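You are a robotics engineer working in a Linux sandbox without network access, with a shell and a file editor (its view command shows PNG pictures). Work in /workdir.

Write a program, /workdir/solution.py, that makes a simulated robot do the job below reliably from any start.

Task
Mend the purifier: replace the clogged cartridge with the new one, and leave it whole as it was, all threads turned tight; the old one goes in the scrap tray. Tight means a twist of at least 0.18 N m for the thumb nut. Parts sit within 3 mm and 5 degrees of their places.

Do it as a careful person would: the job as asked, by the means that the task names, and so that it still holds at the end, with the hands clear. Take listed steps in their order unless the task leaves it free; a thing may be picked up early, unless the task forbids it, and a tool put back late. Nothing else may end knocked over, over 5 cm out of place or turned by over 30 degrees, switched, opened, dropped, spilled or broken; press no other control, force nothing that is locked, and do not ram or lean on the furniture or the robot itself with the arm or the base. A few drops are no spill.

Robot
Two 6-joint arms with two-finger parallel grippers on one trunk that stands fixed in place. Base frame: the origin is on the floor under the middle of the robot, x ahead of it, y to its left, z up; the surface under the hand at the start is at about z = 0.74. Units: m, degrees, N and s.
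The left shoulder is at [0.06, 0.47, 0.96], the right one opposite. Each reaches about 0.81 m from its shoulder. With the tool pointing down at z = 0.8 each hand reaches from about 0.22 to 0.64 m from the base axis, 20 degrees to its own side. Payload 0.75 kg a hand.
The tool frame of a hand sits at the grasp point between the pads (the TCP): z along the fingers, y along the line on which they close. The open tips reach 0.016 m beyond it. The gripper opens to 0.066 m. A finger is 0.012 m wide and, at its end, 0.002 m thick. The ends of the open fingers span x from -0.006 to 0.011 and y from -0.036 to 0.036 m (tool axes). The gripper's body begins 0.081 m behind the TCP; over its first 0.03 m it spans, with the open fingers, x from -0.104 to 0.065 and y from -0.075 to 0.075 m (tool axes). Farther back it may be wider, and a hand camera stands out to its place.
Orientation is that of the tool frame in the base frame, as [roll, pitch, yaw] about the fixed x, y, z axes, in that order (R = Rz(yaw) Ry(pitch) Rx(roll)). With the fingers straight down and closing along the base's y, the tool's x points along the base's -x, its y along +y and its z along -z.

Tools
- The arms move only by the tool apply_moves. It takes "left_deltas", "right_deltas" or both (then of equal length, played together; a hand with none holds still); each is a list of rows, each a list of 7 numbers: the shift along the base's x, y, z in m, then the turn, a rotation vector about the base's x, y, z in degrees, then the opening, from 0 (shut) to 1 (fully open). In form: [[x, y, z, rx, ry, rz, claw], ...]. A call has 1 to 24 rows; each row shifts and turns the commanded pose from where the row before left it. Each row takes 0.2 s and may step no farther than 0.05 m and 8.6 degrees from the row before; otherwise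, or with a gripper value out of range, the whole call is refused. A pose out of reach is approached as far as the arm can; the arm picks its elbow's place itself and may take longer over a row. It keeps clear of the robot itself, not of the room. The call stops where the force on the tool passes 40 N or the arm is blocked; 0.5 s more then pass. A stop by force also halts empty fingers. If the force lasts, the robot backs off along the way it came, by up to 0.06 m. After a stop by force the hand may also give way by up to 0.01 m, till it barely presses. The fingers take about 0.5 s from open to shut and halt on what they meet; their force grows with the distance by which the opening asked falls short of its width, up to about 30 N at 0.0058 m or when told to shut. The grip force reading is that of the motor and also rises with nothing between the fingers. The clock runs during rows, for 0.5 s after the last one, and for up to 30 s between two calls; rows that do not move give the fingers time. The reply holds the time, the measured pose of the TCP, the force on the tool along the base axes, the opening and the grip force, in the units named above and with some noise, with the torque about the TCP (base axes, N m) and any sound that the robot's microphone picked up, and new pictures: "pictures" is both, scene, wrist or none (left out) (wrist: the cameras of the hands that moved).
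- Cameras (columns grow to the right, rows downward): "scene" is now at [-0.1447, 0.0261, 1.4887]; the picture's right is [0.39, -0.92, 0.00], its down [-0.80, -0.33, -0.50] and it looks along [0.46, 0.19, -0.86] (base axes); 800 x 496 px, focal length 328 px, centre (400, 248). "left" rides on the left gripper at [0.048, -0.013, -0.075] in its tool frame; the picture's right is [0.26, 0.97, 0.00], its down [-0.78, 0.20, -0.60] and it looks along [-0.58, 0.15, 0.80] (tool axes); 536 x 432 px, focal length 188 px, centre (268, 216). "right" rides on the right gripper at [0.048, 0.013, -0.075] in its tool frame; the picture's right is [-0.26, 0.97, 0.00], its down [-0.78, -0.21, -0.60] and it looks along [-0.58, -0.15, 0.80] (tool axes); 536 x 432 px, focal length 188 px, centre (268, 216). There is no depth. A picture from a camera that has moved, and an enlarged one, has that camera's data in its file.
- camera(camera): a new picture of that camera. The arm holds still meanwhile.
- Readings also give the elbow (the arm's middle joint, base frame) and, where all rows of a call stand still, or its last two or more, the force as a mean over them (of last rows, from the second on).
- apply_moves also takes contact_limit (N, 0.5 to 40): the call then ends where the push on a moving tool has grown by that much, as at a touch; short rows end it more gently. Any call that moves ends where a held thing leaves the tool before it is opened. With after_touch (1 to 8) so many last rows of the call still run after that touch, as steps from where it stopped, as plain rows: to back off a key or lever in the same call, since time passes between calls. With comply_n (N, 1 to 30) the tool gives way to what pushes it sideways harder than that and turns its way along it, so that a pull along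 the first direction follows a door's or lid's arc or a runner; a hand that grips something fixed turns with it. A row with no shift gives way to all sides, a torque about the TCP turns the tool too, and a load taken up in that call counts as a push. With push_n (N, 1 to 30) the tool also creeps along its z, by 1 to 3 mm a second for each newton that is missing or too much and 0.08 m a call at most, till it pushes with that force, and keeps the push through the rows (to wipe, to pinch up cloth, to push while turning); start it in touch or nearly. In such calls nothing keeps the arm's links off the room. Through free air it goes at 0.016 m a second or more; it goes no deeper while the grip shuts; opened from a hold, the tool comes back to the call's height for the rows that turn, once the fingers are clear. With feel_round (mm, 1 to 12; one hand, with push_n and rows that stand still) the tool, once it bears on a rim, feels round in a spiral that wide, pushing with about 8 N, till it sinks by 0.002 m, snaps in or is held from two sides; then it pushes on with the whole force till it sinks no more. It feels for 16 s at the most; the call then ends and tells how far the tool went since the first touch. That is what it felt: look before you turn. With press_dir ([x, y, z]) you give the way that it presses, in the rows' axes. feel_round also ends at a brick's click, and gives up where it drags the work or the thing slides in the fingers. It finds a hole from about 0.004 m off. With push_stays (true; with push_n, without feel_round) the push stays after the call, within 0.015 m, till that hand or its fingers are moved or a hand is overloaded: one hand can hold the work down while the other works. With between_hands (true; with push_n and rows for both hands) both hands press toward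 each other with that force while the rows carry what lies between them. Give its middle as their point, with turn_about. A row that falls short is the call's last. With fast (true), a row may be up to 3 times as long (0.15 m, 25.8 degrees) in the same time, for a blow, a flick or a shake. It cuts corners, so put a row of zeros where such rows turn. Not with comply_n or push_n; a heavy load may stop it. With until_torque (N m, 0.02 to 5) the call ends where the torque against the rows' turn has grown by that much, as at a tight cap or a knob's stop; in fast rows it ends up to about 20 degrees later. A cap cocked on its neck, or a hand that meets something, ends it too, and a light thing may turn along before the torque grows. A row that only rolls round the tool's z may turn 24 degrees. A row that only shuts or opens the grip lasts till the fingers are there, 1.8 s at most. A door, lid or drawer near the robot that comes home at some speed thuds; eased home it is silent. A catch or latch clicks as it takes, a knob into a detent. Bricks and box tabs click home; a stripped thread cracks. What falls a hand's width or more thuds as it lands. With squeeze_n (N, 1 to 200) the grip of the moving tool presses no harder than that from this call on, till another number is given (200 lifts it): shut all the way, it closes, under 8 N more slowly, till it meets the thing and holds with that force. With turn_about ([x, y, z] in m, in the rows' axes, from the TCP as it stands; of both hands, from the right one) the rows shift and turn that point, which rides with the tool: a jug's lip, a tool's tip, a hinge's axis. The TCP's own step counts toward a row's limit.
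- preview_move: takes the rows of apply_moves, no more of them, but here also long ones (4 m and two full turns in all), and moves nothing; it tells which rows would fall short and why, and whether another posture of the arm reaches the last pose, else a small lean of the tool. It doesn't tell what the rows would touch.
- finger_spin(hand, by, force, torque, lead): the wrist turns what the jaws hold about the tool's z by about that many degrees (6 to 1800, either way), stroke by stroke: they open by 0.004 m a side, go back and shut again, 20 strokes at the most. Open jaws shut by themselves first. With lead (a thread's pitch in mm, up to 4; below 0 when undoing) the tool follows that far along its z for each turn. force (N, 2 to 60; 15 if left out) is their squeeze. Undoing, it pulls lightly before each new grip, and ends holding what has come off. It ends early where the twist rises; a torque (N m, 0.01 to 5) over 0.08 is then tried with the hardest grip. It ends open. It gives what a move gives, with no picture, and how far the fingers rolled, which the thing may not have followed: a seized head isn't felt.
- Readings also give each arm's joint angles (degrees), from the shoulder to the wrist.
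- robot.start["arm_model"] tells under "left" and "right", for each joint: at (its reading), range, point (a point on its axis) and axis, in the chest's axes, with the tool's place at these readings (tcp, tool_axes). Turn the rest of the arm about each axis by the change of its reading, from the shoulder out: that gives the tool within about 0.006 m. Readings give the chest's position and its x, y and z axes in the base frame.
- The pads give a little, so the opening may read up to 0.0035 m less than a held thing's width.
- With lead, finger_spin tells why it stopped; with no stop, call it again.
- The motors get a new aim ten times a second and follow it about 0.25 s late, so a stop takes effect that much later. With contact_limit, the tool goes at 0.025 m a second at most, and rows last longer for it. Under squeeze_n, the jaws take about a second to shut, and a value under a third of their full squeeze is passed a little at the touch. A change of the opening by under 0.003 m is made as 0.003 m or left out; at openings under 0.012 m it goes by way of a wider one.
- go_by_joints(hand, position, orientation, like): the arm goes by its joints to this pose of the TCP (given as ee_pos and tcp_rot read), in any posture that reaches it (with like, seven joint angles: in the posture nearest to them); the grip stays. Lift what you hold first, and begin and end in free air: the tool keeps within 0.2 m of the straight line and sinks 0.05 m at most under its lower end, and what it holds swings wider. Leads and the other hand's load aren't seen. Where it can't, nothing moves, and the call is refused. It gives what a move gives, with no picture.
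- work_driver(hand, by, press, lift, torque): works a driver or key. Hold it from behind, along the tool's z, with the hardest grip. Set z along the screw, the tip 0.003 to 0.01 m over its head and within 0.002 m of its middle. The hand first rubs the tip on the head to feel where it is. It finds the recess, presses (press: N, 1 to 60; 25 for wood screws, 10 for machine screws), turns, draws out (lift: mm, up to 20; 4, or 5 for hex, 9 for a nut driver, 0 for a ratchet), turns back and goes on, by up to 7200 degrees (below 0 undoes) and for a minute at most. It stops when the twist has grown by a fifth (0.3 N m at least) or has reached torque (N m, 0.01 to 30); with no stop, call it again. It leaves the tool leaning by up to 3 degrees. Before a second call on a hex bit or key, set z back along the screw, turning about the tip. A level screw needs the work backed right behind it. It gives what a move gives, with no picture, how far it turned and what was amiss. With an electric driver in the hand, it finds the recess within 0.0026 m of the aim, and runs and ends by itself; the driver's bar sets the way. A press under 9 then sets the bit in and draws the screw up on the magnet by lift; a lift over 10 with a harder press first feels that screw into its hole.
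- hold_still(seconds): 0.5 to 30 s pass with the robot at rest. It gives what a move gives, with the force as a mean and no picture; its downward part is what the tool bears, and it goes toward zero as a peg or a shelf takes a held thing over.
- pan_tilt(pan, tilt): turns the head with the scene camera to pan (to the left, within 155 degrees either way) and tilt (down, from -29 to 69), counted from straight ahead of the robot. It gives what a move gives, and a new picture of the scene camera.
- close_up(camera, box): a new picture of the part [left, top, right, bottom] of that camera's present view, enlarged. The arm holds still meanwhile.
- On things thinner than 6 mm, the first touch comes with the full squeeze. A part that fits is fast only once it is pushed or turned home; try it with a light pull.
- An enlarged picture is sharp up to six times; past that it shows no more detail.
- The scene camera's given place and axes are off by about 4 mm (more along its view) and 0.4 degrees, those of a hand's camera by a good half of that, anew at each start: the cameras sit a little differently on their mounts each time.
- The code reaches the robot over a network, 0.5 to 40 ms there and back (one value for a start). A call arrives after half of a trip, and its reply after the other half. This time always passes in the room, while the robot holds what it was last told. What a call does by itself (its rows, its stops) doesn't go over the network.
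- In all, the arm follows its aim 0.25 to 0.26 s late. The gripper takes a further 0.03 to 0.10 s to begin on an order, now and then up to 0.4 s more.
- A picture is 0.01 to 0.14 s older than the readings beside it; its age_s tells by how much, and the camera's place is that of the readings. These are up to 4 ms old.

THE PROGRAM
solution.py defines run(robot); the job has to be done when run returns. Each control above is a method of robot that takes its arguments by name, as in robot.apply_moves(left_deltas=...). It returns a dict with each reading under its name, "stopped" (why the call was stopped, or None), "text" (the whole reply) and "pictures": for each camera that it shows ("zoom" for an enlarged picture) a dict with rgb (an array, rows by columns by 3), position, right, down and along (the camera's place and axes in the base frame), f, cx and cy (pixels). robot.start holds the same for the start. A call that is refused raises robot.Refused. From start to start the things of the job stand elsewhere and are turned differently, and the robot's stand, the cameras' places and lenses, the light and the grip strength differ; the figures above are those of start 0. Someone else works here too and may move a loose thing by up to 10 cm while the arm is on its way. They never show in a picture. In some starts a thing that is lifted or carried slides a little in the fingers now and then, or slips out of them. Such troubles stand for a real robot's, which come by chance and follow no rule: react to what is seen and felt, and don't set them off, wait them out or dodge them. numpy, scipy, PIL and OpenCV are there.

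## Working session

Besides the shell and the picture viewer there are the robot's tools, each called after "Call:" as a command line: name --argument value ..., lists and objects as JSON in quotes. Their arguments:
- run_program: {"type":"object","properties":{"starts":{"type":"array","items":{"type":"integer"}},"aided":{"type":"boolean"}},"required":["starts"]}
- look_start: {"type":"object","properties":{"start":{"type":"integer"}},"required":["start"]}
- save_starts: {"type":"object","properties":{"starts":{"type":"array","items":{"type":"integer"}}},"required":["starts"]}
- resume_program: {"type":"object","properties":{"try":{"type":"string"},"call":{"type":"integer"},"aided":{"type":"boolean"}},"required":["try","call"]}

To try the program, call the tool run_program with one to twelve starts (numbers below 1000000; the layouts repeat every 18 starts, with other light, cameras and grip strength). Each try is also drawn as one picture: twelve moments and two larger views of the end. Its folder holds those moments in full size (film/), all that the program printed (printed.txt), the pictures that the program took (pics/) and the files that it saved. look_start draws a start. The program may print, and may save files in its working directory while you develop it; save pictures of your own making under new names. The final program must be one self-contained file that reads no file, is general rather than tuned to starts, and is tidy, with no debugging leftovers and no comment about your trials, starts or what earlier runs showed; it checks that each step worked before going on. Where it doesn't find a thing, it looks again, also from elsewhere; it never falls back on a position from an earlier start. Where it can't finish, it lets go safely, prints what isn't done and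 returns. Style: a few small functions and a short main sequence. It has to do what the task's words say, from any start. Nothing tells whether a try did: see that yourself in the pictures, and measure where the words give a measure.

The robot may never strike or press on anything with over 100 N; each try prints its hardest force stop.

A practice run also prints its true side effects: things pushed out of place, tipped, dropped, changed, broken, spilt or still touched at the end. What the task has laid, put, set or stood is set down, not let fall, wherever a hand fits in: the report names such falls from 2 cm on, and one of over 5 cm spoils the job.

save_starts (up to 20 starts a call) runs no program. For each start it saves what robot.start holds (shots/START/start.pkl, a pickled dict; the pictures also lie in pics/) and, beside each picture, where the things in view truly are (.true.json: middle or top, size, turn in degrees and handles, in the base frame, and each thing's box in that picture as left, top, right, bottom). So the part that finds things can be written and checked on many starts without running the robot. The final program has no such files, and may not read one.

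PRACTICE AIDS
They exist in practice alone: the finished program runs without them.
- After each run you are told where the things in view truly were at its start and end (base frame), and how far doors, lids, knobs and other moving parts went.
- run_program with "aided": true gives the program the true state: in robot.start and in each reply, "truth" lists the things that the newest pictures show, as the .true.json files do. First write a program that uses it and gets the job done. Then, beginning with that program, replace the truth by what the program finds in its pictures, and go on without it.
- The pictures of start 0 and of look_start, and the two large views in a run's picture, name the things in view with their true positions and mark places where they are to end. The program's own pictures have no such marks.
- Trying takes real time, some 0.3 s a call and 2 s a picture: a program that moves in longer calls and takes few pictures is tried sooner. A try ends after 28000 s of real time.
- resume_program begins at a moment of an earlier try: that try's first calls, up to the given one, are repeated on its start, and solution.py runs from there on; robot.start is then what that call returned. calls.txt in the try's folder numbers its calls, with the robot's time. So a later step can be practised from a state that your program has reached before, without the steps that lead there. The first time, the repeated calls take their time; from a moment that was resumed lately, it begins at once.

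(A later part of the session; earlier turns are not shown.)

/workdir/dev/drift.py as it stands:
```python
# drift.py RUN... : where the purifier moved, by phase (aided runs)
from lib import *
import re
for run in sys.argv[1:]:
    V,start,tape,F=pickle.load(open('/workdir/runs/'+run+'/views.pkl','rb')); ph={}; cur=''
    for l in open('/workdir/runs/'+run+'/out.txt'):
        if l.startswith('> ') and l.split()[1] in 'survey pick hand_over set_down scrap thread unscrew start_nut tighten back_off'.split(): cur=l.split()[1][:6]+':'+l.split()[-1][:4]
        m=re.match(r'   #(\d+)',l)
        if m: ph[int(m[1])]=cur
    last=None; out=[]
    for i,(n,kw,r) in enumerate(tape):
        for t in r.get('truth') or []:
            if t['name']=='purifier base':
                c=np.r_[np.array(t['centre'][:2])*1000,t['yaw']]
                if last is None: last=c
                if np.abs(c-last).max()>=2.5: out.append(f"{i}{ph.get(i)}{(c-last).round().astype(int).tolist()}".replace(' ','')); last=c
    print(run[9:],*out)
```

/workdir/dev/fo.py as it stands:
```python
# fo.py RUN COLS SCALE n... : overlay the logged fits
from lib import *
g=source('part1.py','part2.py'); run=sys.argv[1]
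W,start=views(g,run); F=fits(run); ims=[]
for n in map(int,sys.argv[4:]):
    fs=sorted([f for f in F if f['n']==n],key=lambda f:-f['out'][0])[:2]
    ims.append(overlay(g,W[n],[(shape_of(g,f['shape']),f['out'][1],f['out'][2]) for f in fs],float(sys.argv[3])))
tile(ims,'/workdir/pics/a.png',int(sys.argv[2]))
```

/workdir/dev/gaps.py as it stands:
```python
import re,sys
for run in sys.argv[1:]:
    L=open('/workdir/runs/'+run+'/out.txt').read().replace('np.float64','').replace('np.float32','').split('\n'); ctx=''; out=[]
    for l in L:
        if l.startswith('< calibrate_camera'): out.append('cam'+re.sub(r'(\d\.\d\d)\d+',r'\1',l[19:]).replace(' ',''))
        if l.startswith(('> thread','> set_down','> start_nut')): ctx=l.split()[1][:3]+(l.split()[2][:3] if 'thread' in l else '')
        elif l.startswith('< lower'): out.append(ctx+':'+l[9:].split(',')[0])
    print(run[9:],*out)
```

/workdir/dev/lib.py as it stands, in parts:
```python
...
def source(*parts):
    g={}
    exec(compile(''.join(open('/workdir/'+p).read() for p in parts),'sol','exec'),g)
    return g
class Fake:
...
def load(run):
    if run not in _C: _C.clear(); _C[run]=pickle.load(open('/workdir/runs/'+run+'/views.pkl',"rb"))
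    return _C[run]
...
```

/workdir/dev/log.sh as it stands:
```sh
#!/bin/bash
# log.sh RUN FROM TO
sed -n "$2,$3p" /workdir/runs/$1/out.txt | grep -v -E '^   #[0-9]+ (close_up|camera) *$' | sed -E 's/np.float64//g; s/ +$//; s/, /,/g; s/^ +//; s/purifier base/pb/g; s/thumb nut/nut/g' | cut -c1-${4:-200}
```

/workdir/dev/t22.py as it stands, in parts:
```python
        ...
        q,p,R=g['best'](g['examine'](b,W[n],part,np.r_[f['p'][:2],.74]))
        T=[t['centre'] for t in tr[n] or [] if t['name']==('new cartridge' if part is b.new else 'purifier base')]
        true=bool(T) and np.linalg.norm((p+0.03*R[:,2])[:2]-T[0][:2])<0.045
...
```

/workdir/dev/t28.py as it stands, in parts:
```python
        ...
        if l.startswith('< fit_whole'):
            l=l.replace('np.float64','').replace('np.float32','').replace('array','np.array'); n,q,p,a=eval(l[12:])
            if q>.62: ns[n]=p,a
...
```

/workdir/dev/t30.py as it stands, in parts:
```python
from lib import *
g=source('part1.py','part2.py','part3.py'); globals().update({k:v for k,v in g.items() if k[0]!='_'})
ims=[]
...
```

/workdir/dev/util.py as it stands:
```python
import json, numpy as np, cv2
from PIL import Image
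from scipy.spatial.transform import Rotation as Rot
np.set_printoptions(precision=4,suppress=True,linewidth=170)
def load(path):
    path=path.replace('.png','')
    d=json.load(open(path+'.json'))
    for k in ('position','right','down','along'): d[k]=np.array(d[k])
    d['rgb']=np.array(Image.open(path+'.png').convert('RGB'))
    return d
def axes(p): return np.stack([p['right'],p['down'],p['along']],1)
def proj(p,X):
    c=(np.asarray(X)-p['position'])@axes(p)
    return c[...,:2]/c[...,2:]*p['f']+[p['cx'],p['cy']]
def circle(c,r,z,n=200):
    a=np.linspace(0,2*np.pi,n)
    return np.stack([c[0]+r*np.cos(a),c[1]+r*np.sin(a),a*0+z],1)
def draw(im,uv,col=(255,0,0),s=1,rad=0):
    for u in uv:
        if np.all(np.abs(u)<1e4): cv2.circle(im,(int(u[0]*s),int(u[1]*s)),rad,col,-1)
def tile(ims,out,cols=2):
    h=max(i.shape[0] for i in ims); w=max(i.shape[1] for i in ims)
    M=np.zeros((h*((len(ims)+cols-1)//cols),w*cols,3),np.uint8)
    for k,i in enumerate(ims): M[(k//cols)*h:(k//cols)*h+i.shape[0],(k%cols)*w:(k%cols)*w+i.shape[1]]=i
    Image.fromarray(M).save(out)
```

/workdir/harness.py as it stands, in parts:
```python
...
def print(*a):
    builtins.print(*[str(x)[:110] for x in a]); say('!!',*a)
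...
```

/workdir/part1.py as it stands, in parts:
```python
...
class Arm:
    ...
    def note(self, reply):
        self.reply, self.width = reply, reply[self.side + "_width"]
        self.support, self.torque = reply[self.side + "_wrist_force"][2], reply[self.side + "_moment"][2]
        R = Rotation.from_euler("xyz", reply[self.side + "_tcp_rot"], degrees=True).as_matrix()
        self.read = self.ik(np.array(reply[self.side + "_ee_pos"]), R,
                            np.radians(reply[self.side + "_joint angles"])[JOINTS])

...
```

```bash
cd /workdir; cd dev; R=$(ls ../runs | grep ^014); python drift.py $R; python gaps.py $R
```

```text
120 113unscre:unsc[-3,0,2] 637tighte:tigh[-2,2,-3] 638tighte:tigh[0,2,-4]
121 75unscre:unsc[-3,-3,3] 102unscre:unsc[-5,-6,4] 129unscre:unsc[-4,-8,4] 550tighte:tigh[0,-1,-3] 559tighte:tigh[2,-1,-3] 598tighte:tigh[-1,0,-3]
122 587tighte:tigh[-3,1,-2]
123 352pick:cart[4,4,15] 650tighte:tigh[1,-6,2] 652tighte:tigh[-1,3,1] 664tighte:tigh[0,-3,1]
124 139unscre:unsc[0,3,3] 635tighte:tigh[-6,0,-5] 645tighte:tigh[-5,-1,-6]
125 66unscre:unsc[-2,-3,4] 601tighte:tigh[-2,0,-3]
127 638tighte:tigh[2,0,-3] 666tighte:tigh[2,1,-4]
128 144unscre:unsc[-3,1,3]
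130
134 341pick:cart[-6,-2,-5] 602start_:nut[-5,-2,-5] 613tighte:tigh[-8,-1,-10] 623tighte:tigh[-7,2,-8] 632tighte:tigh[-4,2,-5] 656tighte:tigh[-6,1,-5] 667tighte:tigh[0,3,1] 668tighte:tigh[-4,1,-6] 679tighte:tigh[-5,1,-4] 680tighte:tigh[-3,3,-10]
135 562start_:nut[-3,-3,2] 563start_:nut[3,3,0]
137 84unscre:unsc[-1,-3,3] 110unscre:unsc[-2,-4,6]
120 cam[0.8,-5.4,-3.7] cam[0.1,-2.4,-2.0] set:1.3 set:0.6 set:0.6 set:1.1 set:0.3 thrnew:1.0 thrcen:0.7 thrcar:42.8 thrcar:0.2 thrhou:0.8 sta:0.7 sta:0.4 sta:-2.2
121 cam[1.9,-0.9,-0.9] cam[-1.9,0.5,3.0] set:0.3 set:1.2 set:1.0 set:0.9 set:2.0 thrnew:44.4 thrnew:0.9 thrcen:37.3 thrcen:0.4 thrcar:42.3 thrcar:-0.1 thrhou:0.2 sta:-2.5
122 cam[-0.3,0.5,-3.4] cam[-5.0,-1.3,2.6] set:-1.0 set:1.6 set:0.1 set:0.2 set:-2.9 thrnew:0.2 thrcen:50.3 thrcen:0.3 thrcar:-0.1 thrhou:0.5 sta:-3.0
123 cam[2.7,2.2,-4.7] cam[0.7,0.1,0.1] set:-0.1 set:-2.0 set:0.2 set:0.0 set:1.0 set:0.9 thrnew:-0.1 thrcen:37.1 thrcen:0.4 thrcar:28.6 thrcar:-0.4 thrhou:0.4 sta:-1.5
124 cam[-2.1,-0.1,2.0] cam[0.3,0.3,0.6] set:0.6 set:-0.2 set:-0.1 set:-0.5 set:0.1 set:0.3 thrnew:43.9 thrnew:44.2 thrnew:44.3 thrnew:44.3 thrnew:0.2 thrcen:-0.4 thrcar:27.9 thrcar:-0.6 thrhou:-0.0 sta:-0.3 sta:-2.8
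125 cam[-3.4,0.3,0.3] cam[2.2,0.1,-1.6] set:-2.9 set:0.8 set:-0.9 set:0.2 set:0.8 thrnew:-0.1 thrcen:36.3 thrcen:-0.1 thrcar:-0.5 thrhou:0.1 sta:-1.8 sta:-0.5 sta:-3.9
127 cam[4.7,1.1,-1.8] cam[1.2,-0.1,-0.1] set:-0.4 set:-1.9 set:0.4 set:-0.9 set:0.4 set:0.4 thrnew:0.4 thrcen:0.3 thrcar:-0.2 thrhou:0.6 sta:0.0 sta:-0.3 sta:-2.5
128 cam[-4.0,-1.4,1.5] cam[-1.1,-1.7,3.4] set:0.2 set:-1.5 set:0.8 set:-0.9 set:0.1 set:0.9 thrnew:0.2 thrcen:0.2 thrcar:0.0 thrhou:0.5 sta:-1.3 sta:-2.9
130 cam[-3.9,-0.7,2.5] cam[2.1,0.3,3.7] set:0.2 set:-1.6 set:0.6 set:2.3 set:0.3 set:0.1 thrnew:0.7 thrcen:51.4 thrcen:-0.2 thrcar:0.3 thrhou:0.6 sta:-4.0
134 cam[-0.6,0.2,0.9] cam[-2.9,-2.8,3.1] set:0.9 set:1.7 set:0.6 set:0.7 set:0.7 set:1.8 thrnew:44.6 thrnew:0.2 thrcen:0.3 thrcar:-0.4 thrhou:4.4 sta:-1.1 sta:-3.3
135 cam[1.2,2.6,2.2] cam[-1.1,2.7,2.1] set:0.5 set:-1.4 set:0.6 set:-0.8 set:0.7 set:0.3 thrnew:44.3 thrnew:0.3 thrcen:0.2 thrcar:-0.1 thrhou:0.6 sta:-0.9 sta:-0.6 sta:4.1 sta:-1.7 sta:-2.2 sta:-0.2 sta:1.2 sta:0.6 sta:0.5 sta:1.3 sta:-1.0
137 cam[5.6,-1.1,-1.0] cam[0.6,-1.2,4.8] set:0.0 set:0.9 set:0.1 set:0.7 set:1.6
```

```bash
cd /workdir && grep -n -E '^> (tighten|start_nut|unscrew|pick|thread)' runs/014_start134/out.txt; N=$(grep -n '^> start_nut' runs/014_start134/out.txt | cut -d: -f1); dev/log.sh 014_start134 $((N+28)) 2000 170
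```

```text
129:> pick  left new cartridge
220:> unscrew 
343:> pick  left housing with its lid
383:> pick  left carbon block
423:> pick  left centring ring
463:> pick  left clogged cartridge
533:> pick  left new cartridge
549:> thread  new cartridge
639:> pick  left centring ring
655:> thread  centring ring
707:> pick  left carbon block
723:> thread  carbon block
776:> pick  left housing with its lid
791:> thread  housing with its lid
833:> pick  left thumb nut
849:> start_nut  thumb nut
914:> tighten 
#582 t=745.0 l p=[421.2,96.3,167.7] F=[1.9,-3.0,-1.9] Mz=0.01 j4=65.1 j7=-157.4 w=0.027
#583 t=745.9 l p=[421.0,96.4,168.8] F=[1.2,-0.5,-2.1] Mz=-0.03 j4=64.9 j7=-157.4 w=0.027
#584 t=746.8 l p=[421.1,96.6,169.9] F=[0.7,-0.6,-2.8] Mz=-0.03 j4=64.7 j7=-157.4 w=0.027
#585 t=747.8 l p=[420.9,96.3,170.8] F=[0.5,-1.3,-3.3] Mz=-0.04 j4=64.6 j7=-157.4 w=0.027
#586 t=748.7 l p=[421.2,96.6,172.2] F=[-0.3,0.3,-2.9] Mz=0.01 j4=64.3 j7=-157.4 w=0.027
< comes_away True
> over_rod
#587 t=754.1 l p=[418.9,95.4,181.8] F=[0.7,0.3,-2.5] Mz=0.0 j4=62.9 j7=-6.7 w=0.027
#588 t=759.4 l p=[417.1,91.9,191.6] F=[0.3,-1.2,-2.0] Mz=-0.01 j4=61.7 j7=143.9 w=0.027
#589 t=760.9 l p=[416.9,90.9,192.8] F=[4.0,-4.7,-0.9] Mz=-0.02 j4=61.8 j7=156.7 w=0.027
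> see_held left
fit@590 q=0.63 moved=[-0.4,2.6,0.7] at=[416.9,91.4,170.9] axis=[-0.2,4.9,1000.0]
< see_held ([2.5,0.3,22.3],[-11.9,1.8,-999.9])
fit@591 q=0.82 moved=[1.0,-0.5,-0.1] at=[419.0,89.8,1.7] axis=[-6.8,2.5,1000.0]
#592 t=762.5 l p=[415.5,92.9,175.9] F=[0.7,-0.8,0.2] Mz=0.0 j4=64.0 j7=156.7 w=0.027
fit@593 q=0.80 moved=[0.9,-0.3,0.1] at=[419.0,89.8,1.9] axis=[-6.9,2.3,1000.0]
#594 t=763.8 l p=[418.9,90.5,173.8] F=[-2.8,2.7,0.1] Mz=0.04 j4=64.0 j7=156.7 w=0.027
< over_rod ([1.5,-1.9,149.6],[('pb',[0.418,0.092,0.811],-29.0,0),('new cartridge',[0.411,0.095,0.8],-1.0,180),('nut',[0.412,0.096,0.898],21.0,1)])
#595 t=764.7 l p=[416.8,92.4,172.0] F=[-4.6,4.9,0.0] Mz=0.0 j4=63.9 j7=156.7 w=0.027
#596 t=765.6 l p=[418.1,91.3,171.7] F=[-3.1,3.3,-0.2] Mz=0.0 j4=63.9 j7=156.7 w=0.027
> lower left
#597 t=766.6 l p=[416.6,92.1,166.1] F=[0.3,-1.1,1.7] Mz=0.02 j4=64.8 j7=156.7 w=0.027
#598 t=767.5 l p=[417.1,91.5,165.7] F=[-3.9,3.6,0.3] Mz=-0.01 j4=64.5 j7=156.7 w=0.027
#599 t=768.5 l p=[418.4,90.5,162.9] F=[2.9,-2.5,4.6] Mz=0.02 j4=64.9 j7=156.7 w=0.027
#600 t=769.4 l p=[418.4,90.3,162.9] F=[-1.1,1.1,-1.0] Mz=-0.01 j4=64.9 j7=156.7 w=0.027
#601 t=770.3 l p=[418.5,90.5,162.9] F=[1.9,-1.4,9.6] Mz=-0.01 j4=64.9 j7=156.7 w=0.027
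< lower (-3.3,[418.2,89.1,143.9],[2.5,0.3,22.3])
#602 t=775.8 l p=[411.8,86.0,161.7] F=[-3.0,0.1,8.7] Mz=0.01 j4=65.2 j7=-122.5 w=0.027
#603 t=776.9 l p=[412.3,87.3,161.5] F=[-3.8,1.4,8.3] Mz=0.01 j4=65.2 j7=-157.4 w=0.027
> comes_away left
#604 t=777.8 l p=[411.6,87.5,161.6] F=[0.8,-0.6,-10.8] Mz=0.04 j4=65.2 j7=-157.4 w=0.027
#605 t=778.8 l p=[412.0,87.5,161.4] F=[2.0,-1.7,-1.2] Mz=-0.04 j4=65.2 j7=-157.3 w=0.027
< comes_away False
#606 t=779.7 l p=[412.0,87.5,161.4] F=[4.5,-4.0,0.1] Mz=0.03 j4=65.3 j7=-157.3 w=0.0429
> tighten
> grip_nut
#607 t=783.0 l p=[411.8,88.7,159.9] F=[3.5,-3.1,0.3] Mz=0.03 j4=65.7 j7=157.7 w=0.0429
fit@608 q=0.80 moved=[-4.0,-1.5,-0.4] at=[414.2,88.6,1.5] axis=[-0.1,-0.8,1000.0]
fit@609 q=0.58 moved=[-0.6,0.4,-0.7] at=[413.6,88.9,139.8] axis=[-0.2,0.5,1000.0]
#610 t=784.2 l p=[414.7,86.3,162.6] F=[3.9,-3.5,-1.2] Mz=0.01 j4=65.6 j7=156.6 w=0.0429
#611 t=785.1 l p=[414.1,88.6,163.5] F=[1.2,-2.1,-2.8] Mz=0.0 j4=65.6 j7=156.7 w=0.0429
#612 t=786.0 l p=[413.2,88.7,163.8] F=[4.2,-4.1,0.1] Mz=0.01 j4=65.6 j7=156.8 w=0.0262
< grip_nut ([-1.0,0.3,1.1],6.7,[('pb',[0.413,0.09,0.811],-34.0,0),('nut',[0.407,0.094,0.886],68.0,0)])
#613 t=790.8 l p=[406.0,86.0,163.8] F=[-3.7,2.1,0.8] Mz=0.0 j4=65.8 j7=-157.3 w=0.0262 {'until_torque': 0.2}
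#614 t=791.5 l p=[413.3,91.0,164.2] F=[-0.2,0.1,-1.3] Mz=0.0 j4=65.8 j7=-157.7 w=0.0432
> grip_nut
#615 t=794.8 l p=[413.8,89.2,165.8] F=[1.8,-2.7,-0.5] Mz=0.03 j4=65.5 j7=157.3 w=0.0432
fit@616 q=0.82 moved=[-8.3,1.5,-0.1] at=[405.9,90.0,1.4] axis=[-0.4,0.7,1000.0]
fit@617 q=0.58 moved=[-0.5,0.9,-0.7] at=[405.3,91.0,138.3] axis=[-0.5,-0.1,1000.0]
#618 t=796.4 l p=[404.8,92.1,157.0] F=[5.3,-5.9,-0.5] Mz=0.02 j4=69.0 j7=156.9 w=0.0432
#619 t=797.3 l p=[405.8,90.9,157.3] F=[3.6,-3.2,-1.8] Mz=0.06 j4=69.2 j7=156.6 w=0.0432
#620 t=798.2 l p=[405.8,90.8,157.5] F=[2.3,-3.4,-0.3] Mz=0.02 j4=69.2 j7=156.6 w=0.0432
#621 t=799.2 l p=[405.8,90.7,157.8] F=[3.8,-2.1,-0.6] Mz=-0.01 j4=69.2 j7=156.6 w=0.0432
#622 t=800.1 l p=[405.3,89.8,157.7] F=[3.4,-2.2,-0.9] Mz=0.0 j4=69.2 j7=156.7 w=0.027
< grip_nut ([-0.5,-0.3,-3.4],5.2,[('pb',[0.404,0.09,0.811],-44.0,0),('nut',[0.399,0.096,0.885],171.0,0)])
#623 t=804.9 l p=[400.3,88.7,157.8] F=[-1.2,0.6,-0.7] Mz=0.04 j4=69.7 j7=-157.4 w=0.027 {'until_torque': 0.2}
#624 t=805.8 l p=[405.5,89.8,158.2] F=[3.2,-2.5,-0.9] Mz=0.02 j4=69.7 j7=-157.8 w=0.0429
> grip_nut
#625 t=809.1 l p=[405.0,89.6,158.8] F=[2.6,-3.5,-0.3] Mz=-0.01 j4=69.6 j7=157.3 w=0.0429
fit@626 q=0.78 moved=[-5.8,2.6,-0.1] at=[400.1,92.6,1.3] axis=[-2.8,0.3,1000.0]
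fit@627 q=0.59 moved=[-0.3,1.0,-0.5] at=[399.4,93.7,136.9] axis=[-0.3,0.3,1000.0]
#628 t=810.2 l p=[400.9,93.5,158.9] F=[4.8,-5.4,-0.5] Mz=-0.01 j4=71.3 j7=156.4 w=0.0429
#629 t=811.2 l p=[399.1,92.8,159.4] F=[4.4,-5.5,-1.0] Mz=-0.01 j4=71.6 j7=156.4 w=0.0429
#630 t=812.1 l p=[399.5,92.3,159.6] F=[1.8,-1.9,-0.6] Mz=0.03 j4=71.5 j7=156.4 w=0.0429
#631 t=814.0 l p=[399.9,91.4,159.5] F=[2.4,-4.5,-0.3] Mz=0.04 j4=71.8 j7=156.5 w=0.0262
< grip_nut ([0.3,-1.3,-0.1],3.9,[('pb',[0.397,0.092,0.811],-52.0,0),('nut',[0.393,0.098,0.884],-143.0,0)])
#632 t=818.8 l p=[397.3,92.3,159.0] F=[-3.1,1.8,0.0] Mz=0.0 j4=71.9 j7=-157.1 w=0.0262 {'until_torque': 0.2}
#633 t=819.7 l p=[398.4,91.6,159.9] F=[0.6,-1.4,-1.2] Mz=-0.01 j4=71.7 j7=-157.7 w=0.0432
> grip_nut
#634 t=823.0 l p=[400.1,92.0,160.1] F=[0.5,-2.7,-1.8] Mz=-0.02 j4=71.8 j7=157.4 w=0.0432
fit@635 q=0.79 moved=[-2.2,1.7,0.2] at=[397.5,94.4,1.4] axis=[-2.4,-0.7,1000.0]
fit@636 q=0.61 moved=[-0.4,0.9,0.3] at=[396.8,95.2,136.5] axis=[-0.2,0.5,1000.0]
#637 t=824.2 l p=[399.9,92.3,160.3] F=[1.3,-1.0,0.9] Mz=0.04 j4=71.8 j7=156.8 w=0.0432
#638 t=825.1 l p=[398.0,93.1,160.3] F=[0.6,-0.3,0.1] Mz=0.03 j4=71.9 j7=156.8 w=0.0432
#639 t=826.1 l p=[395.4,94.2,159.4] F=[-0.2,1.1,-0.5] Mz=-0.02 j4=72.0 j7=157.0 w=0.0432
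#640 t=827.0 l p=[395.9,93.6,159.5] F=[0.3,-0.7,0.9] Mz=-0.03 j4=72.0 j7=157.0 w=0.0432
#641 t=828.4 l p=[397.0,93.8,159.2] F=[-2.6,1.9,0.6] Mz=0.01 j4=71.9 j7=157.0 w=0.027
< grip_nut ([-0.2,-0.5,0.3],2.9,[('pb',[0.394,0.093,0.811],-57.0,0),('nut',[0.39,0.1,0.883],-98.0,0)])
#642 t=833.8 l p=[398.7,93.9,159.3] F=[1.0,-1.4,1.1] Mz=0.05 j4=71.6 j7=85.5 w=0.027 {'until_torque': 0.2}
#643 t=839.1 l p=[398.5,92.0,159.0] F=[5.4,-5.3,0.1] Mz=0.05 j4=71.6 j7=13.7 w=0.027 {'until_torque': 0.2}
#644 t=844.5 l p=[397.3,91.0,158.6] F=[2.0,-4.8,1.8] Mz=0.03 j4=71.5 j7=-58.3 w=0.027 {'until_torque': 0.2}
#645 t=849.9 l p=[395.9,92.2,158.4] F=[-2.4,1.3,0.1] Mz=0.01 j4=71.6 j7=-130.0 w=0.0267 {'until_torque': 0.2}
#646 t=852.2 l p=[396.4,93.1,158.3] F=[1.2,-1.8,2.5] Mz=0.01 j4=71.8 j7=-157.3 w=0.0267 {'until_torque': 0.2}
#647 t=853.1 l p=[396.7,92.4,158.1] F=[2.9,-3.8,-0.5] Mz=0.01 j4=71.9 j7=-157.3 w=0.0429
> grip_nut
#648 t=856.5 l p=[397.7,93.1,158.8] F=[1.7,-1.5,-0.6] Mz=0.0 j4=71.8 j7=157.3 w=0.0429
fit@649 q=0.78 moved=[0.2,0.3,-0.3] at=[397.4,94.6,1.2] axis=[-5.3,-2.3,1000.0]
fit@650 q=0.53 moved=[-0.1,0.6,1.0] at=[396.6,95.0,136.0] axis=[0.1,-0.1,1000.0]
#651 t=857.6 l p=[398.1,92.6,158.9] F=[0.9,-1.6,0.8] Mz=0.0 j4=71.8 j7=157.7 w=0.0429
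#652 t=858.5 l p=[396.9,94.0,158.1] F=[0.2,-0.7,-1.2] Mz=-0.03 j4=71.9 j7=157.7 w=0.0429
#653 t=859.5 l p=[396.8,94.3,158.1] F=[1.1,-1.0,-0.2] Mz=0.01 j4=71.8 j7=157.7 w=0.0265
< grip_nut ([0.1,0.0,0.1],2.3,[('pb',[0.394,0.093,0.811],-57.0,0),('nut',[0.39,0.1,0.882],-51.0,0)])
#654 t=864.8 l p=[398.5,94.4,158.5] F=[2.0,-1.2,0.7] Mz=0.03 j4=71.8 j7=86.4 w=0.0265 {'until_torque': 0.2}
#655 t=870.1 l p=[397.0,94.0,158.8] F=[2.2,-2.6,0.6] Mz=0.03 j4=71.5 j7=15.0 w=0.0262 {'until_torque': 0.2}
#656 t=875.4 l p=[392.0,91.9,158.2] F=[-0.5,-2.4,2.3] Mz=0.05 j4=71.5 j7=-56.0 w=0.0262 {'until_torque': 0.2}
#657 t=880.8 l p=[391.0,92.8,157.9] F=[-3.9,3.2,0.3] Mz=0.01 j4=71.7 j7=-127.5 w=0.0262 {'until_torque': 0.2}
#658 t=883.3 l p=[391.2,93.6,157.7] F=[-1.7,0.2,6.8] Mz=0.01 j4=72.0 j7=-157.4 w=0.0262 {'until_torque': 0.2}
#659 t=884.2 l p=[393.6,94.8,157.9] F=[-0.9,0.6,-1.2] Mz=0.02 j4=72.0 j7=-157.8 w=0.0432
> grip_nut
#660 t=887.6 l p=[395.3,94.7,159.4] F=[0.2,-0.3,0.2] Mz=0.01 j4=71.7 j7=157.2 w=0.0432
fit@661 q=0.79 moved=[-4.7,1.3,0.3] at=[392.0,95.7,1.5] axis=[-6.0,-2.4,1000.0]
fit@662 q=0.59 moved=[0.0,0.8,-0.3] at=[391.2,96.2,134.3] axis=[0.2,0.3,1000.0]
#663 t=889.1 l p=[389.5,97.4,156.7] F=[4.9,-5.0,-0.3] Mz=0.03 j4=74.7 j7=156.8 w=0.0432
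#664 t=890.1 l p=[390.9,95.5,156.8] F=[3.7,-3.1,-1.1] Mz=-0.01 j4=74.8 j7=156.8 w=0.0432
#665 t=891.5 l p=[391.5,95.8,157.0] F=[4.2,-4.1,0.1] Mz=0.01 j4=74.9 j7=156.9 w=0.027
< grip_nut ([0.3,0.4,0.0],1.1,[('pb',[0.388,0.094,0.811],-62.0,0),('nut',[0.385,0.101,0.881],-8.0,0)])
#666 t=896.8 l p=[392.9,96.4,157.4] F=[4.5,-4.1,-1.3] Mz=0.04 j4=74.9 j7=85.1 w=0.027 {'until_torque': 0.2}
#667 t=902.3 l p=[392.4,97.1,157.8] F=[3.3,-1.9,-1.0] Mz=0.09 j4=74.8 j7=13.5 w=0.027 {'until_torque': 0.2}
#668 t=907.6 l p=[387.7,95.1,156.9] F=[-1.2,2.4,-4.2] Mz=0.03 j4=74.9 j7=-58.3 w=0.027 {'until_torque': 0.2}
#669 t=912.9 l p=[386.5,96.1,156.9] F=[-1.5,1.7,0.1] Mz=0.02 j4=75.0 j7=-129.9 w=0.027 {'until_torque': 0.2}
#670 t=915.3 l p=[386.9,97.0,156.8] F=[-1.0,0.8,0.5] Mz=0.04 j4=75.2 j7=-157.2 w=0.027 {'until_torque': 0.2}
#671 t=916.2 l p=[389.2,96.4,157.1] F=[0.8,-1.2,-1.3] Mz=-0.01 j4=75.2 j7=-157.3 w=0.0429
> grip_nut
#672 t=919.5 l p=[389.9,94.1,159.5] F=[0.3,0.0,-1.5] Mz=0.0 j4=74.8 j7=157.5 w=0.0429
fit@673 q=0.80 moved=[-3.1,3.8,0.1] at=[388.2,99.1,1.5] axis=[-6.8,6.1,1000.0]
fit@674 q=0.63 moved=[0.4,-0.4,-0.0] at=[387.7,99.5,133.5] axis=[-0.2,0.2,1000.0]
#675 t=920.7 l p=[386.5,99.4,155.4] F=[4.5,-4.5,-1.1] Mz=0.02 j4=76.4 j7=157.3 w=0.0429
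#676 t=921.6 l p=[386.3,99.7,155.7] F=[5.2,-4.5,-1.4] Mz=-0.01 j4=76.5 j7=157.3 w=0.0429
#677 t=922.5 l p=[387.0,99.9,155.2] F=[4.0,-4.8,-0.2] Mz=0.01 j4=76.8 j7=157.2 w=0.0429
#678 t=923.5 l p=[387.2,100.1,155.2] F=[5.0,-6.5,0.1] Mz=0.05 j4=76.8 j7=157.0 w=0.0265
< grip_nut ([-0.1,0.1,-0.7],-0.0,[('pb',[0.384,0.098,0.811],-67.0,0),('nut',[0.381,0.104,0.88],38.0,0)])
#679 t=930.9 l p=[387.0,100.6,155.3] F=[2.1,-3.8,0.3] Mz=0.23 j4=76.8 j7=86.5 w=0.0262 {'until_torque': 0.2}
#680 t=936.2 l p=[386.2,101.7,156.0] F=[-0.6,3.4,-0.6] Mz=-0.1 j4=76.8 j7=44.7 w=0.0265 {'until_torque': 0.2} stopped in row 15 (left hand): the torque grew by the amount
#681 t=937.0 l p=[386.2,101.7,156.0] F=[-1.8,2.3,-0.5] Mz=0.07 j4=76.8 j7=44.7 w=0.0265
#682 t=937.7 l p=[386.2,101.7,156.0] F=[-1.9,1.2,0.3] Mz=0.26 j4=76.8 j7=44.6 w=0.0265
#683 t=938.5 l p=[386.3,101.7,155.9] F=[-1.4,0.1,-0.4] Mz=0.42 j4=76.8 j7=44.1 w=0.0265
#684 t=939.4 l p=[386.3,101.7,156.0] F=[-1.0,0.4,-0.1] Mz=-0.01 j4=76.8 j7=41.2 w=0.0435
> back_off  left
#685 t=941.5 l p=[385.5,102.2,203.5] F=[0.8,-1.2,-2.9] Mz=-0.02 j4=71.7 j7=41.9 w=0.0435
#686 t=944.5 l p=[274.9,340.3,321.0] F=[3.5,-1.6,0.7] Mz=0.02 j4=111.6 j7=30.6 w=0.0435
#687 t=945.2 l p=[274.8,340.6,321.6] F=[0.2,0.7,-1.6] Mz=-0.04 j4=111.5 j7=30.6 w=0.0435 {'position': [0.2696710262971672,0.3539945059295009,1.0652923556205547],'like': [
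> back_off  right
```

```bash
cd /workdir/dev && cat > t25.py <<'EOF'
# tool tilt at the start of each nut stroke vs purifier drift
from lib import *
import re
g=source('part1.py','part2.py')
for run in sys.argv[1:]:
    V,start,tape,F=load(run)
    L=open('/workdir/runs/'+run+'/out.txt').read().split('\n'); last=None; marks=[]; ph=''
    for l in L:
        m=re.match(r'   #(\d+) t=\S+ (\w)',l)
        if m: last=(int(m[1]),m[2])
        if l.startswith(('> unscrew','> tighten')): ph=l[2]
        if l.startswith('< grip_nut'): marks.append((last,ph))
    side='left' if marks[0][0][1]=='l' else 'right'
    a=g['Arm'](Fake(start),side); a.offsets=[v for v in V if v['side']==side][-1]['offsets']
    def base(n,step):
        while 0<=n<len(tape):
            for t in tape[n][2].get('truth') or []:
                if t['name']=='purifier base': return np.r_[np.array(t['centre'][:2])*1000,t['yaw']]
            n+=step
        return np.zeros(3)
    out=[]
    for (n,_),ph in marks:
        a.note(tape[n][2]); p,R=a.pose
        k=n+1
        while tape[k][2][side+'_width']<0.035 and k<n+9: k+=1
        d=base(k,-1)-base(n,-1)
        out.append(f"{ph}{np.degrees(-R[:2,2]).round(1).tolist()}>{d.round().astype(int).tolist()}".replace(' ',''))
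    print(run[9:],*out)
EOF
python t25.py 014_start134 014_start121 014_start124 014_start130 014_start128 014_start137 014_start120
```

```text
Traceback (most recent call last):
  File "/workdir/dev/t25.py", line 25, in <module>
    while tape[k][2][side+'_width']<0.035 and k<n+9: k+=1
          ~~~~~~~~~~^^^^^^^^^^^^^^^
KeyError: 'left_width'
```

```bash
cd /workdir/dev && sed -i "s/tape\[k\]\[2\]\[side+'_width'\]<0.035/tape[k][2].get(side+'_width',1)<0.035/; s/d=base(k,-1)-base(n,-1)/d=base(k+1,1)-base(n,-1)/" t25.py && python t25.py 014_start134 014_start121 014_start124 014_start130 014_start128 014_start137 014_start120
```

```text
134 u[0.2,-0.3]>[-6,-2,-5] u[0.3,-0.2]>[-6,-2,-5] u[0.1,0.1]>[-6,-2,-5] u[-0.2,0.1]>[-6,-2,-5] u[0.2,0.2]>[-6,-2,-5] u[0.2,-0.2]>[-6,-2,-5] u[0.1,-0.1]>[-6,-2,-5] t[0.1,-0.4]>[-9,0,-10] t[0.1,0.0]>[-7,2,-8] t[-0.5,0.6]>[-3,1,-5] t[0.1,-0.2]>[0,0,0] t[0.2,-0.4]>[-6,1,-5] t[-0.3,0.4]>[-4,4,-5] t[-0.1,0.1]>[-8,4,-14]
121 u[-0.0,-0.0]>[0,0,0] u[-0.1,0.5]>[-3,-4,3] u[0.1,-0.5]>[0,0,0] u[0.1,-0.4]>[0,0,0] u[-0.4,0.9]>[-5,-7,3] u[0.3,-0.6]>[-1,0,-1] u[0.1,0.0]>[-2,-7,6] t[0.1,0.1]>[-1,0,-1] t[0.0,-0.1]>[0,0,-2] t[-0.4,0.2]>[2,-1,-3] t[-0.4,0.4]>[-1,0,-1] t[-0.2,0.5]>[0,0,0] t[-0.4,0.5]>[-1,0,-2]
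124 u[0.4,-0.3]>[0,0,0] u[0.7,-0.4]>[0,0,0] u[-0.3,0.0]>[0,3,3] u[0.2,0.1]>[0,0,0] u[0.5,-0.2]>[0,0,0] u[0.3,-0.2]>[0,0,0] u[0.2,-0.3]>[0,0,0] t[-0.7,-0.3]>[-2,0,-2] t[0.3,-0.1]>[-4,0,-3] t[-0.3,0.2]>[-5,-1,-6] t[-0.1,-0.1]>[0,0,0] t[-0.0,-0.3]>[0,0,0] t[0.1,-0.0]>[0,0,-1]
130 u[-0.1,-0.4]>[0,0,1] u[0.0,0.0]>[0,0,0] u[0.4,-0.3]>[0,0,1] u[0.2,-0.4]>[0,0,0] u[-0.1,-0.0]>[0,0,0] u[-0.0,-0.1]>[0,0,0] u[-0.3,0.1]>[0,0,0] u[-0.3,0.1]>[0,0,0] t[0.5,-0.3]>[0,0,0] t[-0.2,-0.1]>[0,0,0] t[-0.7,0.5]>[1,0,-1] t[0.1,0.0]>[0,0,0] t[-0.0,-0.0]>[0,0,0] t[-0.2,0.0]>[0,0,0] t[-0.0,-0.2]>[0,0,0]
128 u[-0.3,-0.2]>[0,0,0] u[-0.1,0.1]>[-1,0,1] u[0.1,0.0]>[0,0,0] u[0.1,-0.1]>[-1,1,1] u[0.2,0.2]>[0,0,0] u[-0.4,-0.4]>[2,0,1] u[-0.2,-0.1]>[0,0,0] t[0.1,0.2]>[1,0,0] t[-0.0,0.1]>[0,0,0] t[-0.3,-0.0]>[0,0,0] t[0.1,0.5]>[0,0,0] t[0.0,0.0]>[-1,0,-1] t[-0.2,-0.1]>[0,-1,-2]
137 u[-0.3,0.4]>[0,-1,2] u[-0.1,0.4]>[0,0,0] u[-0.1,0.2]>[-1,-2,2] u[0.1,-0.1]>[0,0,0] u[0.2,-0.0]>[0,0,0] u[-0.1,0.1]>[-2,-5,5] u[0.5,-0.2]>[0,0,0]
120 u[0.2,-0.1]>[0,0,0] u[0.4,-0.2]>[1,1,1] u[-0.0,0.2]>[0,0,0] u[-0.2,0.3]>[0,0,0] u[-0.2,0.2]>[-2,0,-1] u[-0.1,0.4]>[-1,-1,1] u[-0.2,0.3]>[0,0,0] t[-0.3,-0.7]>[0,0,0] t[-0.1,-0.7]>[0,0,0] t[-0.2,0.3]>[0,0,0] t[0.8,-0.5]>[0,0,0] t[-0.2,-0.0]>[0,0,0] t[0.1,0.2]>[-1,2,-6]
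```

```bash
cd /workdir && cat dev/exp_roll.py | head -40; grep -n -E 'hand_over|!!' runs/014_start137/out.txt | head; N=$(grep -n '^> hand_over' runs/014_start137/out.txt | head -1 | cut -d: -f1); dev/log.sh 014_start137 $((N-18)) $((N+50)) 170
```

```text
def _exp(robot):
    arm = Arm(robot, "left")
    R = tool_axes(np.radians(-56))
    p = np.array([0.35, 0.04, 1.05])
    Arm(robot, "right").withdraw()
    arm.travel(p, R)
    arm.anchor()
    arm.move(p - 0.02 * UP, R)
    def show(tag):
        say(tag, 'twist %6.1f' % arm.twist, 'aim-read', np.degrees(arm.aim - arm.read).round(2), 'read', np.degrees(arm.read).round(2), mm(arm.pose[0]))
    show('start')
    arm.roll(158 - arm.twist); show('at158')
    for opts in ({}, {'until_torque': 0.2}, {}):
        say(opts)
        for sign in (-1, 1):
            for k in range(7):
                arm.roll(sign * 45, step=15.1, **(opts if sign < 0 else {})); show('S')
        for k in range(2):
            arm.roll(-315, step=15, **opts); show('long')
            arm.roll(315); show('back')
    for d in (0.1, 0.1, 0.1, 0.1, 0.1, -0.1, -0.1, -0.1, -0.1, -0.1, -0.1):
        before = arm.fk(arm.aim); arm.aim = arm.aim + np.radians([d, 0, 0, 0, 0, 0]); aim = arm.fk(arm.aim)
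        arm.play([[*(aim[0] - before[0]), *np.degrees(rotvec(aim[1] @ before[1].T)), 1]]); show('j1 %.1f' % d)
_run = _exp
385:> hand_over  left
393:!! Mishap: the right hand does not see the clogged cartridge that it is to take
398:> hand_over  left
405:!! Mishap: the right hand does not see the clogged cartridge that it is to take
418:> hand_over  left
425:!! Mishap: the right hand does not see the clogged cartridge that it is to take
440:> hand_over  left
447:!! Mishap: the right hand does not see the clogged cartridge that it is to take
460:> hand_over  left
467:!! Mishap: the right hand does not see the clogged cartridge that it is to take
fit@230 q=0.92 moved=[-0.1,0.1,0.5] at=[251.9,298.1,22.9] axis=[0.1,0.1,1000.0]
> pick  left clogged cartridge
#231 t=297.6 l p=[256.9,295.3,86.1] F=[-0.3,0.4,-4.2] Mz=-0.06 j4=138.4 j7=41.7 w=0.0557
#232 t=299.3 l p=[255.4,295.7,185.7] F=[0.0,-0.2,-4.2] Mz=0.0 j4=130.1 j7=41.4 w=0.0557
#233 t=302.2 l p=[336.3,14.5,174.0] F=[-4.0,6.2,-1.3] Mz=-0.03 j4=56.8 j7=42.5 w=0.0557
fit@234 q=0.85 moved=[-0.1,0.3,0.4] at=[335.1,15.0,0.9] axis=[-0.6,-0.4,1000.0]
#235 t=303.8 l p=[336.4,14.0,111.3] F=[1.7,-2.2,1.4] Mz=0.0 j4=64.2 j7=42.1 w=0.0557
fit@236 q=0.86 moved=[0.0,-0.3,-0.1] at=[335.1,14.7,0.8] axis=[-0.4,-0.7,1000.0]
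#237 t=305.0 l p=[337.1,13.4,102.2] F=[-0.4,1.8,1.8] Mz=0.0 j4=64.3 j7=42.1 w=0.0557
#238 t=306.3 l p=[337.5,12.5,91.6] F=[-0.4,-1.2,2.6] Mz=0.02 j4=65.2 j7=41.9 w=0.0557
#239 t=307.4 l p=[338.3,13.7,86.6] F=[1.3,-1.9,1.1] Mz=0.05 j4=65.5 j7=42.3 w=0.0557
> take  left clogged cartridge
#240 t=308.8 l p=[338.3,13.9,85.7] F=[0.9,-2.6,7.0] Mz=-0.02 j4=65.6 j7=42.2 w=0.0377
< take ([3.4,0.1,54.9],[-0.7,-1.2,-1000.0])
#241 t=312.7 l p=[338.2,14.1,203.6] F=[0.7,-0.3,-3.5] Mz=0.01 j4=52.8 j7=41.6 w=0.0377
> scrap  clogged cartridge
> hand_over  left
#242 t=313.4 r p=[277.8,-341.5,326.2] F=[0.4,0.2,0.1] Mz=0.01 j4=110.3 j7=33.0 w=0.066
#243 t=314.7 l p=[337.9,14.8,218.8] F=[2.0,-2.8,-1.1] Mz=0.02 j4=50.7 j7=41.6 w=0.0377
#244 t=320.0 l p=[315.7,24.5,291.6] F=[4.4,-3.2,-2.6] Mz=-0.08 j4=117.6 j7=-54.5 w=0.0377
#245 t=320.9 l p=[315.6,24.6,291.6] F=[3.4,-2.7,-1.8] Mz=-0.05 j4=117.6 j7=-54.5 w=0.0377
#246 t=326.3 r p=[314.1,-137.0,285.8] F=[3.0,0.4,-2.1] Mz=0.07 j4=134.2 j7=39.2 w=0.066
fit@247 q=0.37 moved=[26.3,-7.4,5.9] at=[338.6,22.3,297.5] axis=[-34.7,-999.2,18.9]
!! Mishap: the right hand does not see the clogged cartridge that it is to take
> back_off  left
> back_off  right
#248 t=328.5 r p=[314.5,-186.3,289.8] F=[2.3,1.8,-2.1] Mz=-0.11 j4=138.0 j7=40.2 w=0.066
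> scrap  clogged cartridge
> hand_over  left
#249 t=333.8 r p=[278.9,-341.4,321.5] F=[3.0,0.4,1.9] Mz=0.0 j4=110.8 j7=32.3 w=0.066
#250 t=334.5 r p=[278.9,-341.5,321.4] F=[2.6,1.8,1.2] Mz=0.02 j4=110.8 j7=32.3 w=0.066
#251 t=335.4 l p=[313.4,25.8,291.3] F=[2.9,-2.8,-2.0] Mz=0.03 j4=118.3 j7=-55.5 w=0.0377
#252 t=340.8 r p=[309.3,-134.2,285.5] F=[2.7,0.9,-2.9] Mz=0.09 j4=134.2 j7=39.9 w=0.066
fit@253 q=0.39 moved=[25.7,-7.2,5.3] at=[335.7,23.7,296.6] axis=[-24.9,-999.2,29.7]
!! Mishap: the right hand does not see the clogged cartridge that it is to take
> back_off  left
> back_off  right
#254 t=343.0 r p=[307.4,-181.6,288.0] F=[4.0,1.8,-2.1] Mz=-0.06 j4=138.1 j7=41.3 w=0.066
> find  purifier
#255 t=348.3 r p=[277.8,-339.2,321.7] F=[3.1,2.1,1.8] Mz=0.0 j4=110.8 j7=32.8 w=0.066
#256 t=353.6 l p=[321.0,28.8,303.7] F=[6.5,-9.2,3.1] Mz=-0.01 j4=39.7 j7=-3.8 w=0.0377
#257 t=354.4 l p=[321.0,28.9,303.8] F=[6.0,-8.5,1.6] Mz=0.0 j4=39.7 j7=-3.8 w=0.0377
fit@259 q=0.80 moved=[-4.4,1.7,-5.8] at=[335.6,16.7,0.2] axis=[-12.8,3.2,999.9]
< find (array([0.3356,0.0167,0.7402]),array([-0.0128, 0.0032, 0.9999]))
> scrap  clogged cartridge
> hand_over  left
#260 t=355.3 r p=[277.4,-339.4,321.3] F=[1.7,0.8,-0.1] Mz=0.0 j4=110.9 j7=32.8 w=0.066
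#261 t=360.6 l p=[312.5,24.6,290.1] F=[3.5,-3.5,-1.6] Mz=-0.11 j4=118.0 j7=-54.7 w=0.0377
#262 t=361.3 l p=[312.4,24.7,290.1] F=[3.2,-2.2,-2.4] Mz=-0.12 j4=118.1 j7=-54.7 w=0.0377
#263 t=366.6 r p=[309.2,-135.5,283.3] F=[2.4,0.9,-2.3] Mz=0.08 j4=135.0 j7=38.6 w=0.066
fit@264 q=0.37 moved=[26.0,-5.7,5.0] at=[335.1,24.2,295.1] axis=[-32.5,-999.3,20.9]
!! Mishap: the right hand does not see the clogged cartridge that it is to take
> back_off  left
> back_off  right
#265 t=368.9 r p=[309.3,-182.9,285.1] F=[2.1,2.4,-1.9] Mz=-0.07 j4=138.9 j7=39.3 w=0.066
> find  purifier
#266 t=374.2 r p=[278.4,-340.1,321.1] F=[3.3,0.4,2.4] Mz=-0.01 j4=110.8 j7=32.4 w=0.066
#267 t=379.5 l p=[322.7,32.5,304.2] F=[6.4,-9.9,2.9] Mz=-0.04 j4=40.0 j7=-3.4 w=0.0377
#268 t=380.2 l p=[322.6,32.6,304.2] F=[5.9,-8.2,3.2] Mz=-0.01 j4=40.0 j7=-3.4 w=0.0377
fit@270 q=0.19 moved=[-7.4,-22.8,15.1] at=[142.6,-277.8,21.1] axis=[19.1,25.5,999.5]
```

```bash
cd /workdir/dev && python fo.py 014_start137 2 1.5 247 253; grep -E '^< calibrate' ../runs/014_start137/out.txt | sed 's/np.float64//g'; for r in 120 121 122 123 124 125 127 128 130 134 135; do grep -A16 '^> hand_over' ../runs/014_start$r/out.txt | grep 'fit@' | sed -E 's/.*q=([0-9.]+) moved=(\[[^]]*\]).*/\1\2/; s/ //g' | tr '\n' ' '; echo " $r"; done
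```

```text
< calibrate_camera [5.6, -1.1, -1.0]
< calibrate_camera [0.6, -1.2, 4.8]
< calibrate (array([0.3618, 0.0285, 0.7402]), array([ 0.0017,  0.2699, -0.6599, -0.0656, -1.5637, -1.9569]))
< calibrate (array([0.3401, 0.0241, 0.7401]), array([-0.0089, -0.4256,  0.1958,  3.1257,  1.7352,  2.731 ]))
0.68[-0.8,12.5,2.7] 0.65[-0.1,3.0,-0.2] 0.69[-0.2,0.0,0.1]  120
0.65[-18.5,-1.0,0.9] 0.66[1.6,0.9,-1.6] 0.64[-0.1,-0.1,-0.1]  121
0.70[-11.8,-10.6,-6.1] 0.65[2.0,0.5,0.5] 0.62[0.9,0.6,-0.1]  122
0.80[-8.4,3.3,-2.2] 0.75[0.2,-0.2,0.9] 0.77[-0.1,-0.2,-0.1] 0.69[8.8,-0.2,6.3] 0.68[0.5,-1.2,1.1] 0.68[0.4,-0.1,0.5] 0.78[-5.4,2.2,-0.7] 0.76[-0.0,0.8,0.8] 0.74[-0.1,0.1,0.5]  123
0.69[5.8,9.1,-1.2] 0.69[-0.1,-0.4,-0.1] 0.75[-0.3,0.2,0.4] 0.59[-3.2,-8.7,0.1] 0.66[-1.8,-0.8,2.6] 0.68[-0.2,-0.6,-0.0] 0.73[3.2,9.7,-0.4] 0.70[-0.5,0.9,-0.3] 0.63[0.5,0.8,-1.3]  124
0.74[5.9,-1.9,3.0] 0.75[0.0,0.9,0.4] 0.74[-0.4,0.4,-0.1]  125
0.67[15.0,-8.5,3.4] 0.69[0.2,0.1,-0.5] 0.72[-0.1,0.0,0.2] 0.71[-9.8,10.9,3.4] 0.72[0.0,-0.7,0.5] 0.71[-0.1,-0.3,0.2] 0.70[15.2,-9.8,3.2] 0.70[0.2,0.9,0.0] 0.68[-0.2,0.2,-0.4]  127
0.72[7.5,-5.1,3.7] 0.67[-0.3,0.5,-0.3] 0.66[0.1,0.5,0.0]  128
0.67[-3.8,-7.6,-1.4] 0.74[0.4,-0.0,0.6] 0.76[0.0,-0.0,0.2] 0.69[3.9,8.6,1.9] 0.70[-0.5,-0.5,1.1] 0.71[0.3,-0.3,0.1] 0.67[-6.5,-7.1,-2.7] 0.59[1.5,1.0,0.8] 0.67[0.2,0.2,0.4]  130
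0.73[-10.1,15.7,1.1] 0.74[-0.3,1.8,-0.2] 0.79[-0.3,0.3,-0.2] 0.63[13.7,-16.6,-0.3] 0.53[-1.4,-1.5,-1.1] 0.59[-1.7,0.9,2.0] 0.78[-12.8,16.3,0.7] 0.78[-1.2,1.2,0.8] 0.77[-0.2,0.3,0.1]  134
0.66[-13.4,-2.1,0.7] 0.67[-0.1,0.4,1.4] 0.72[-0.2,0.3,1.0]  135
```

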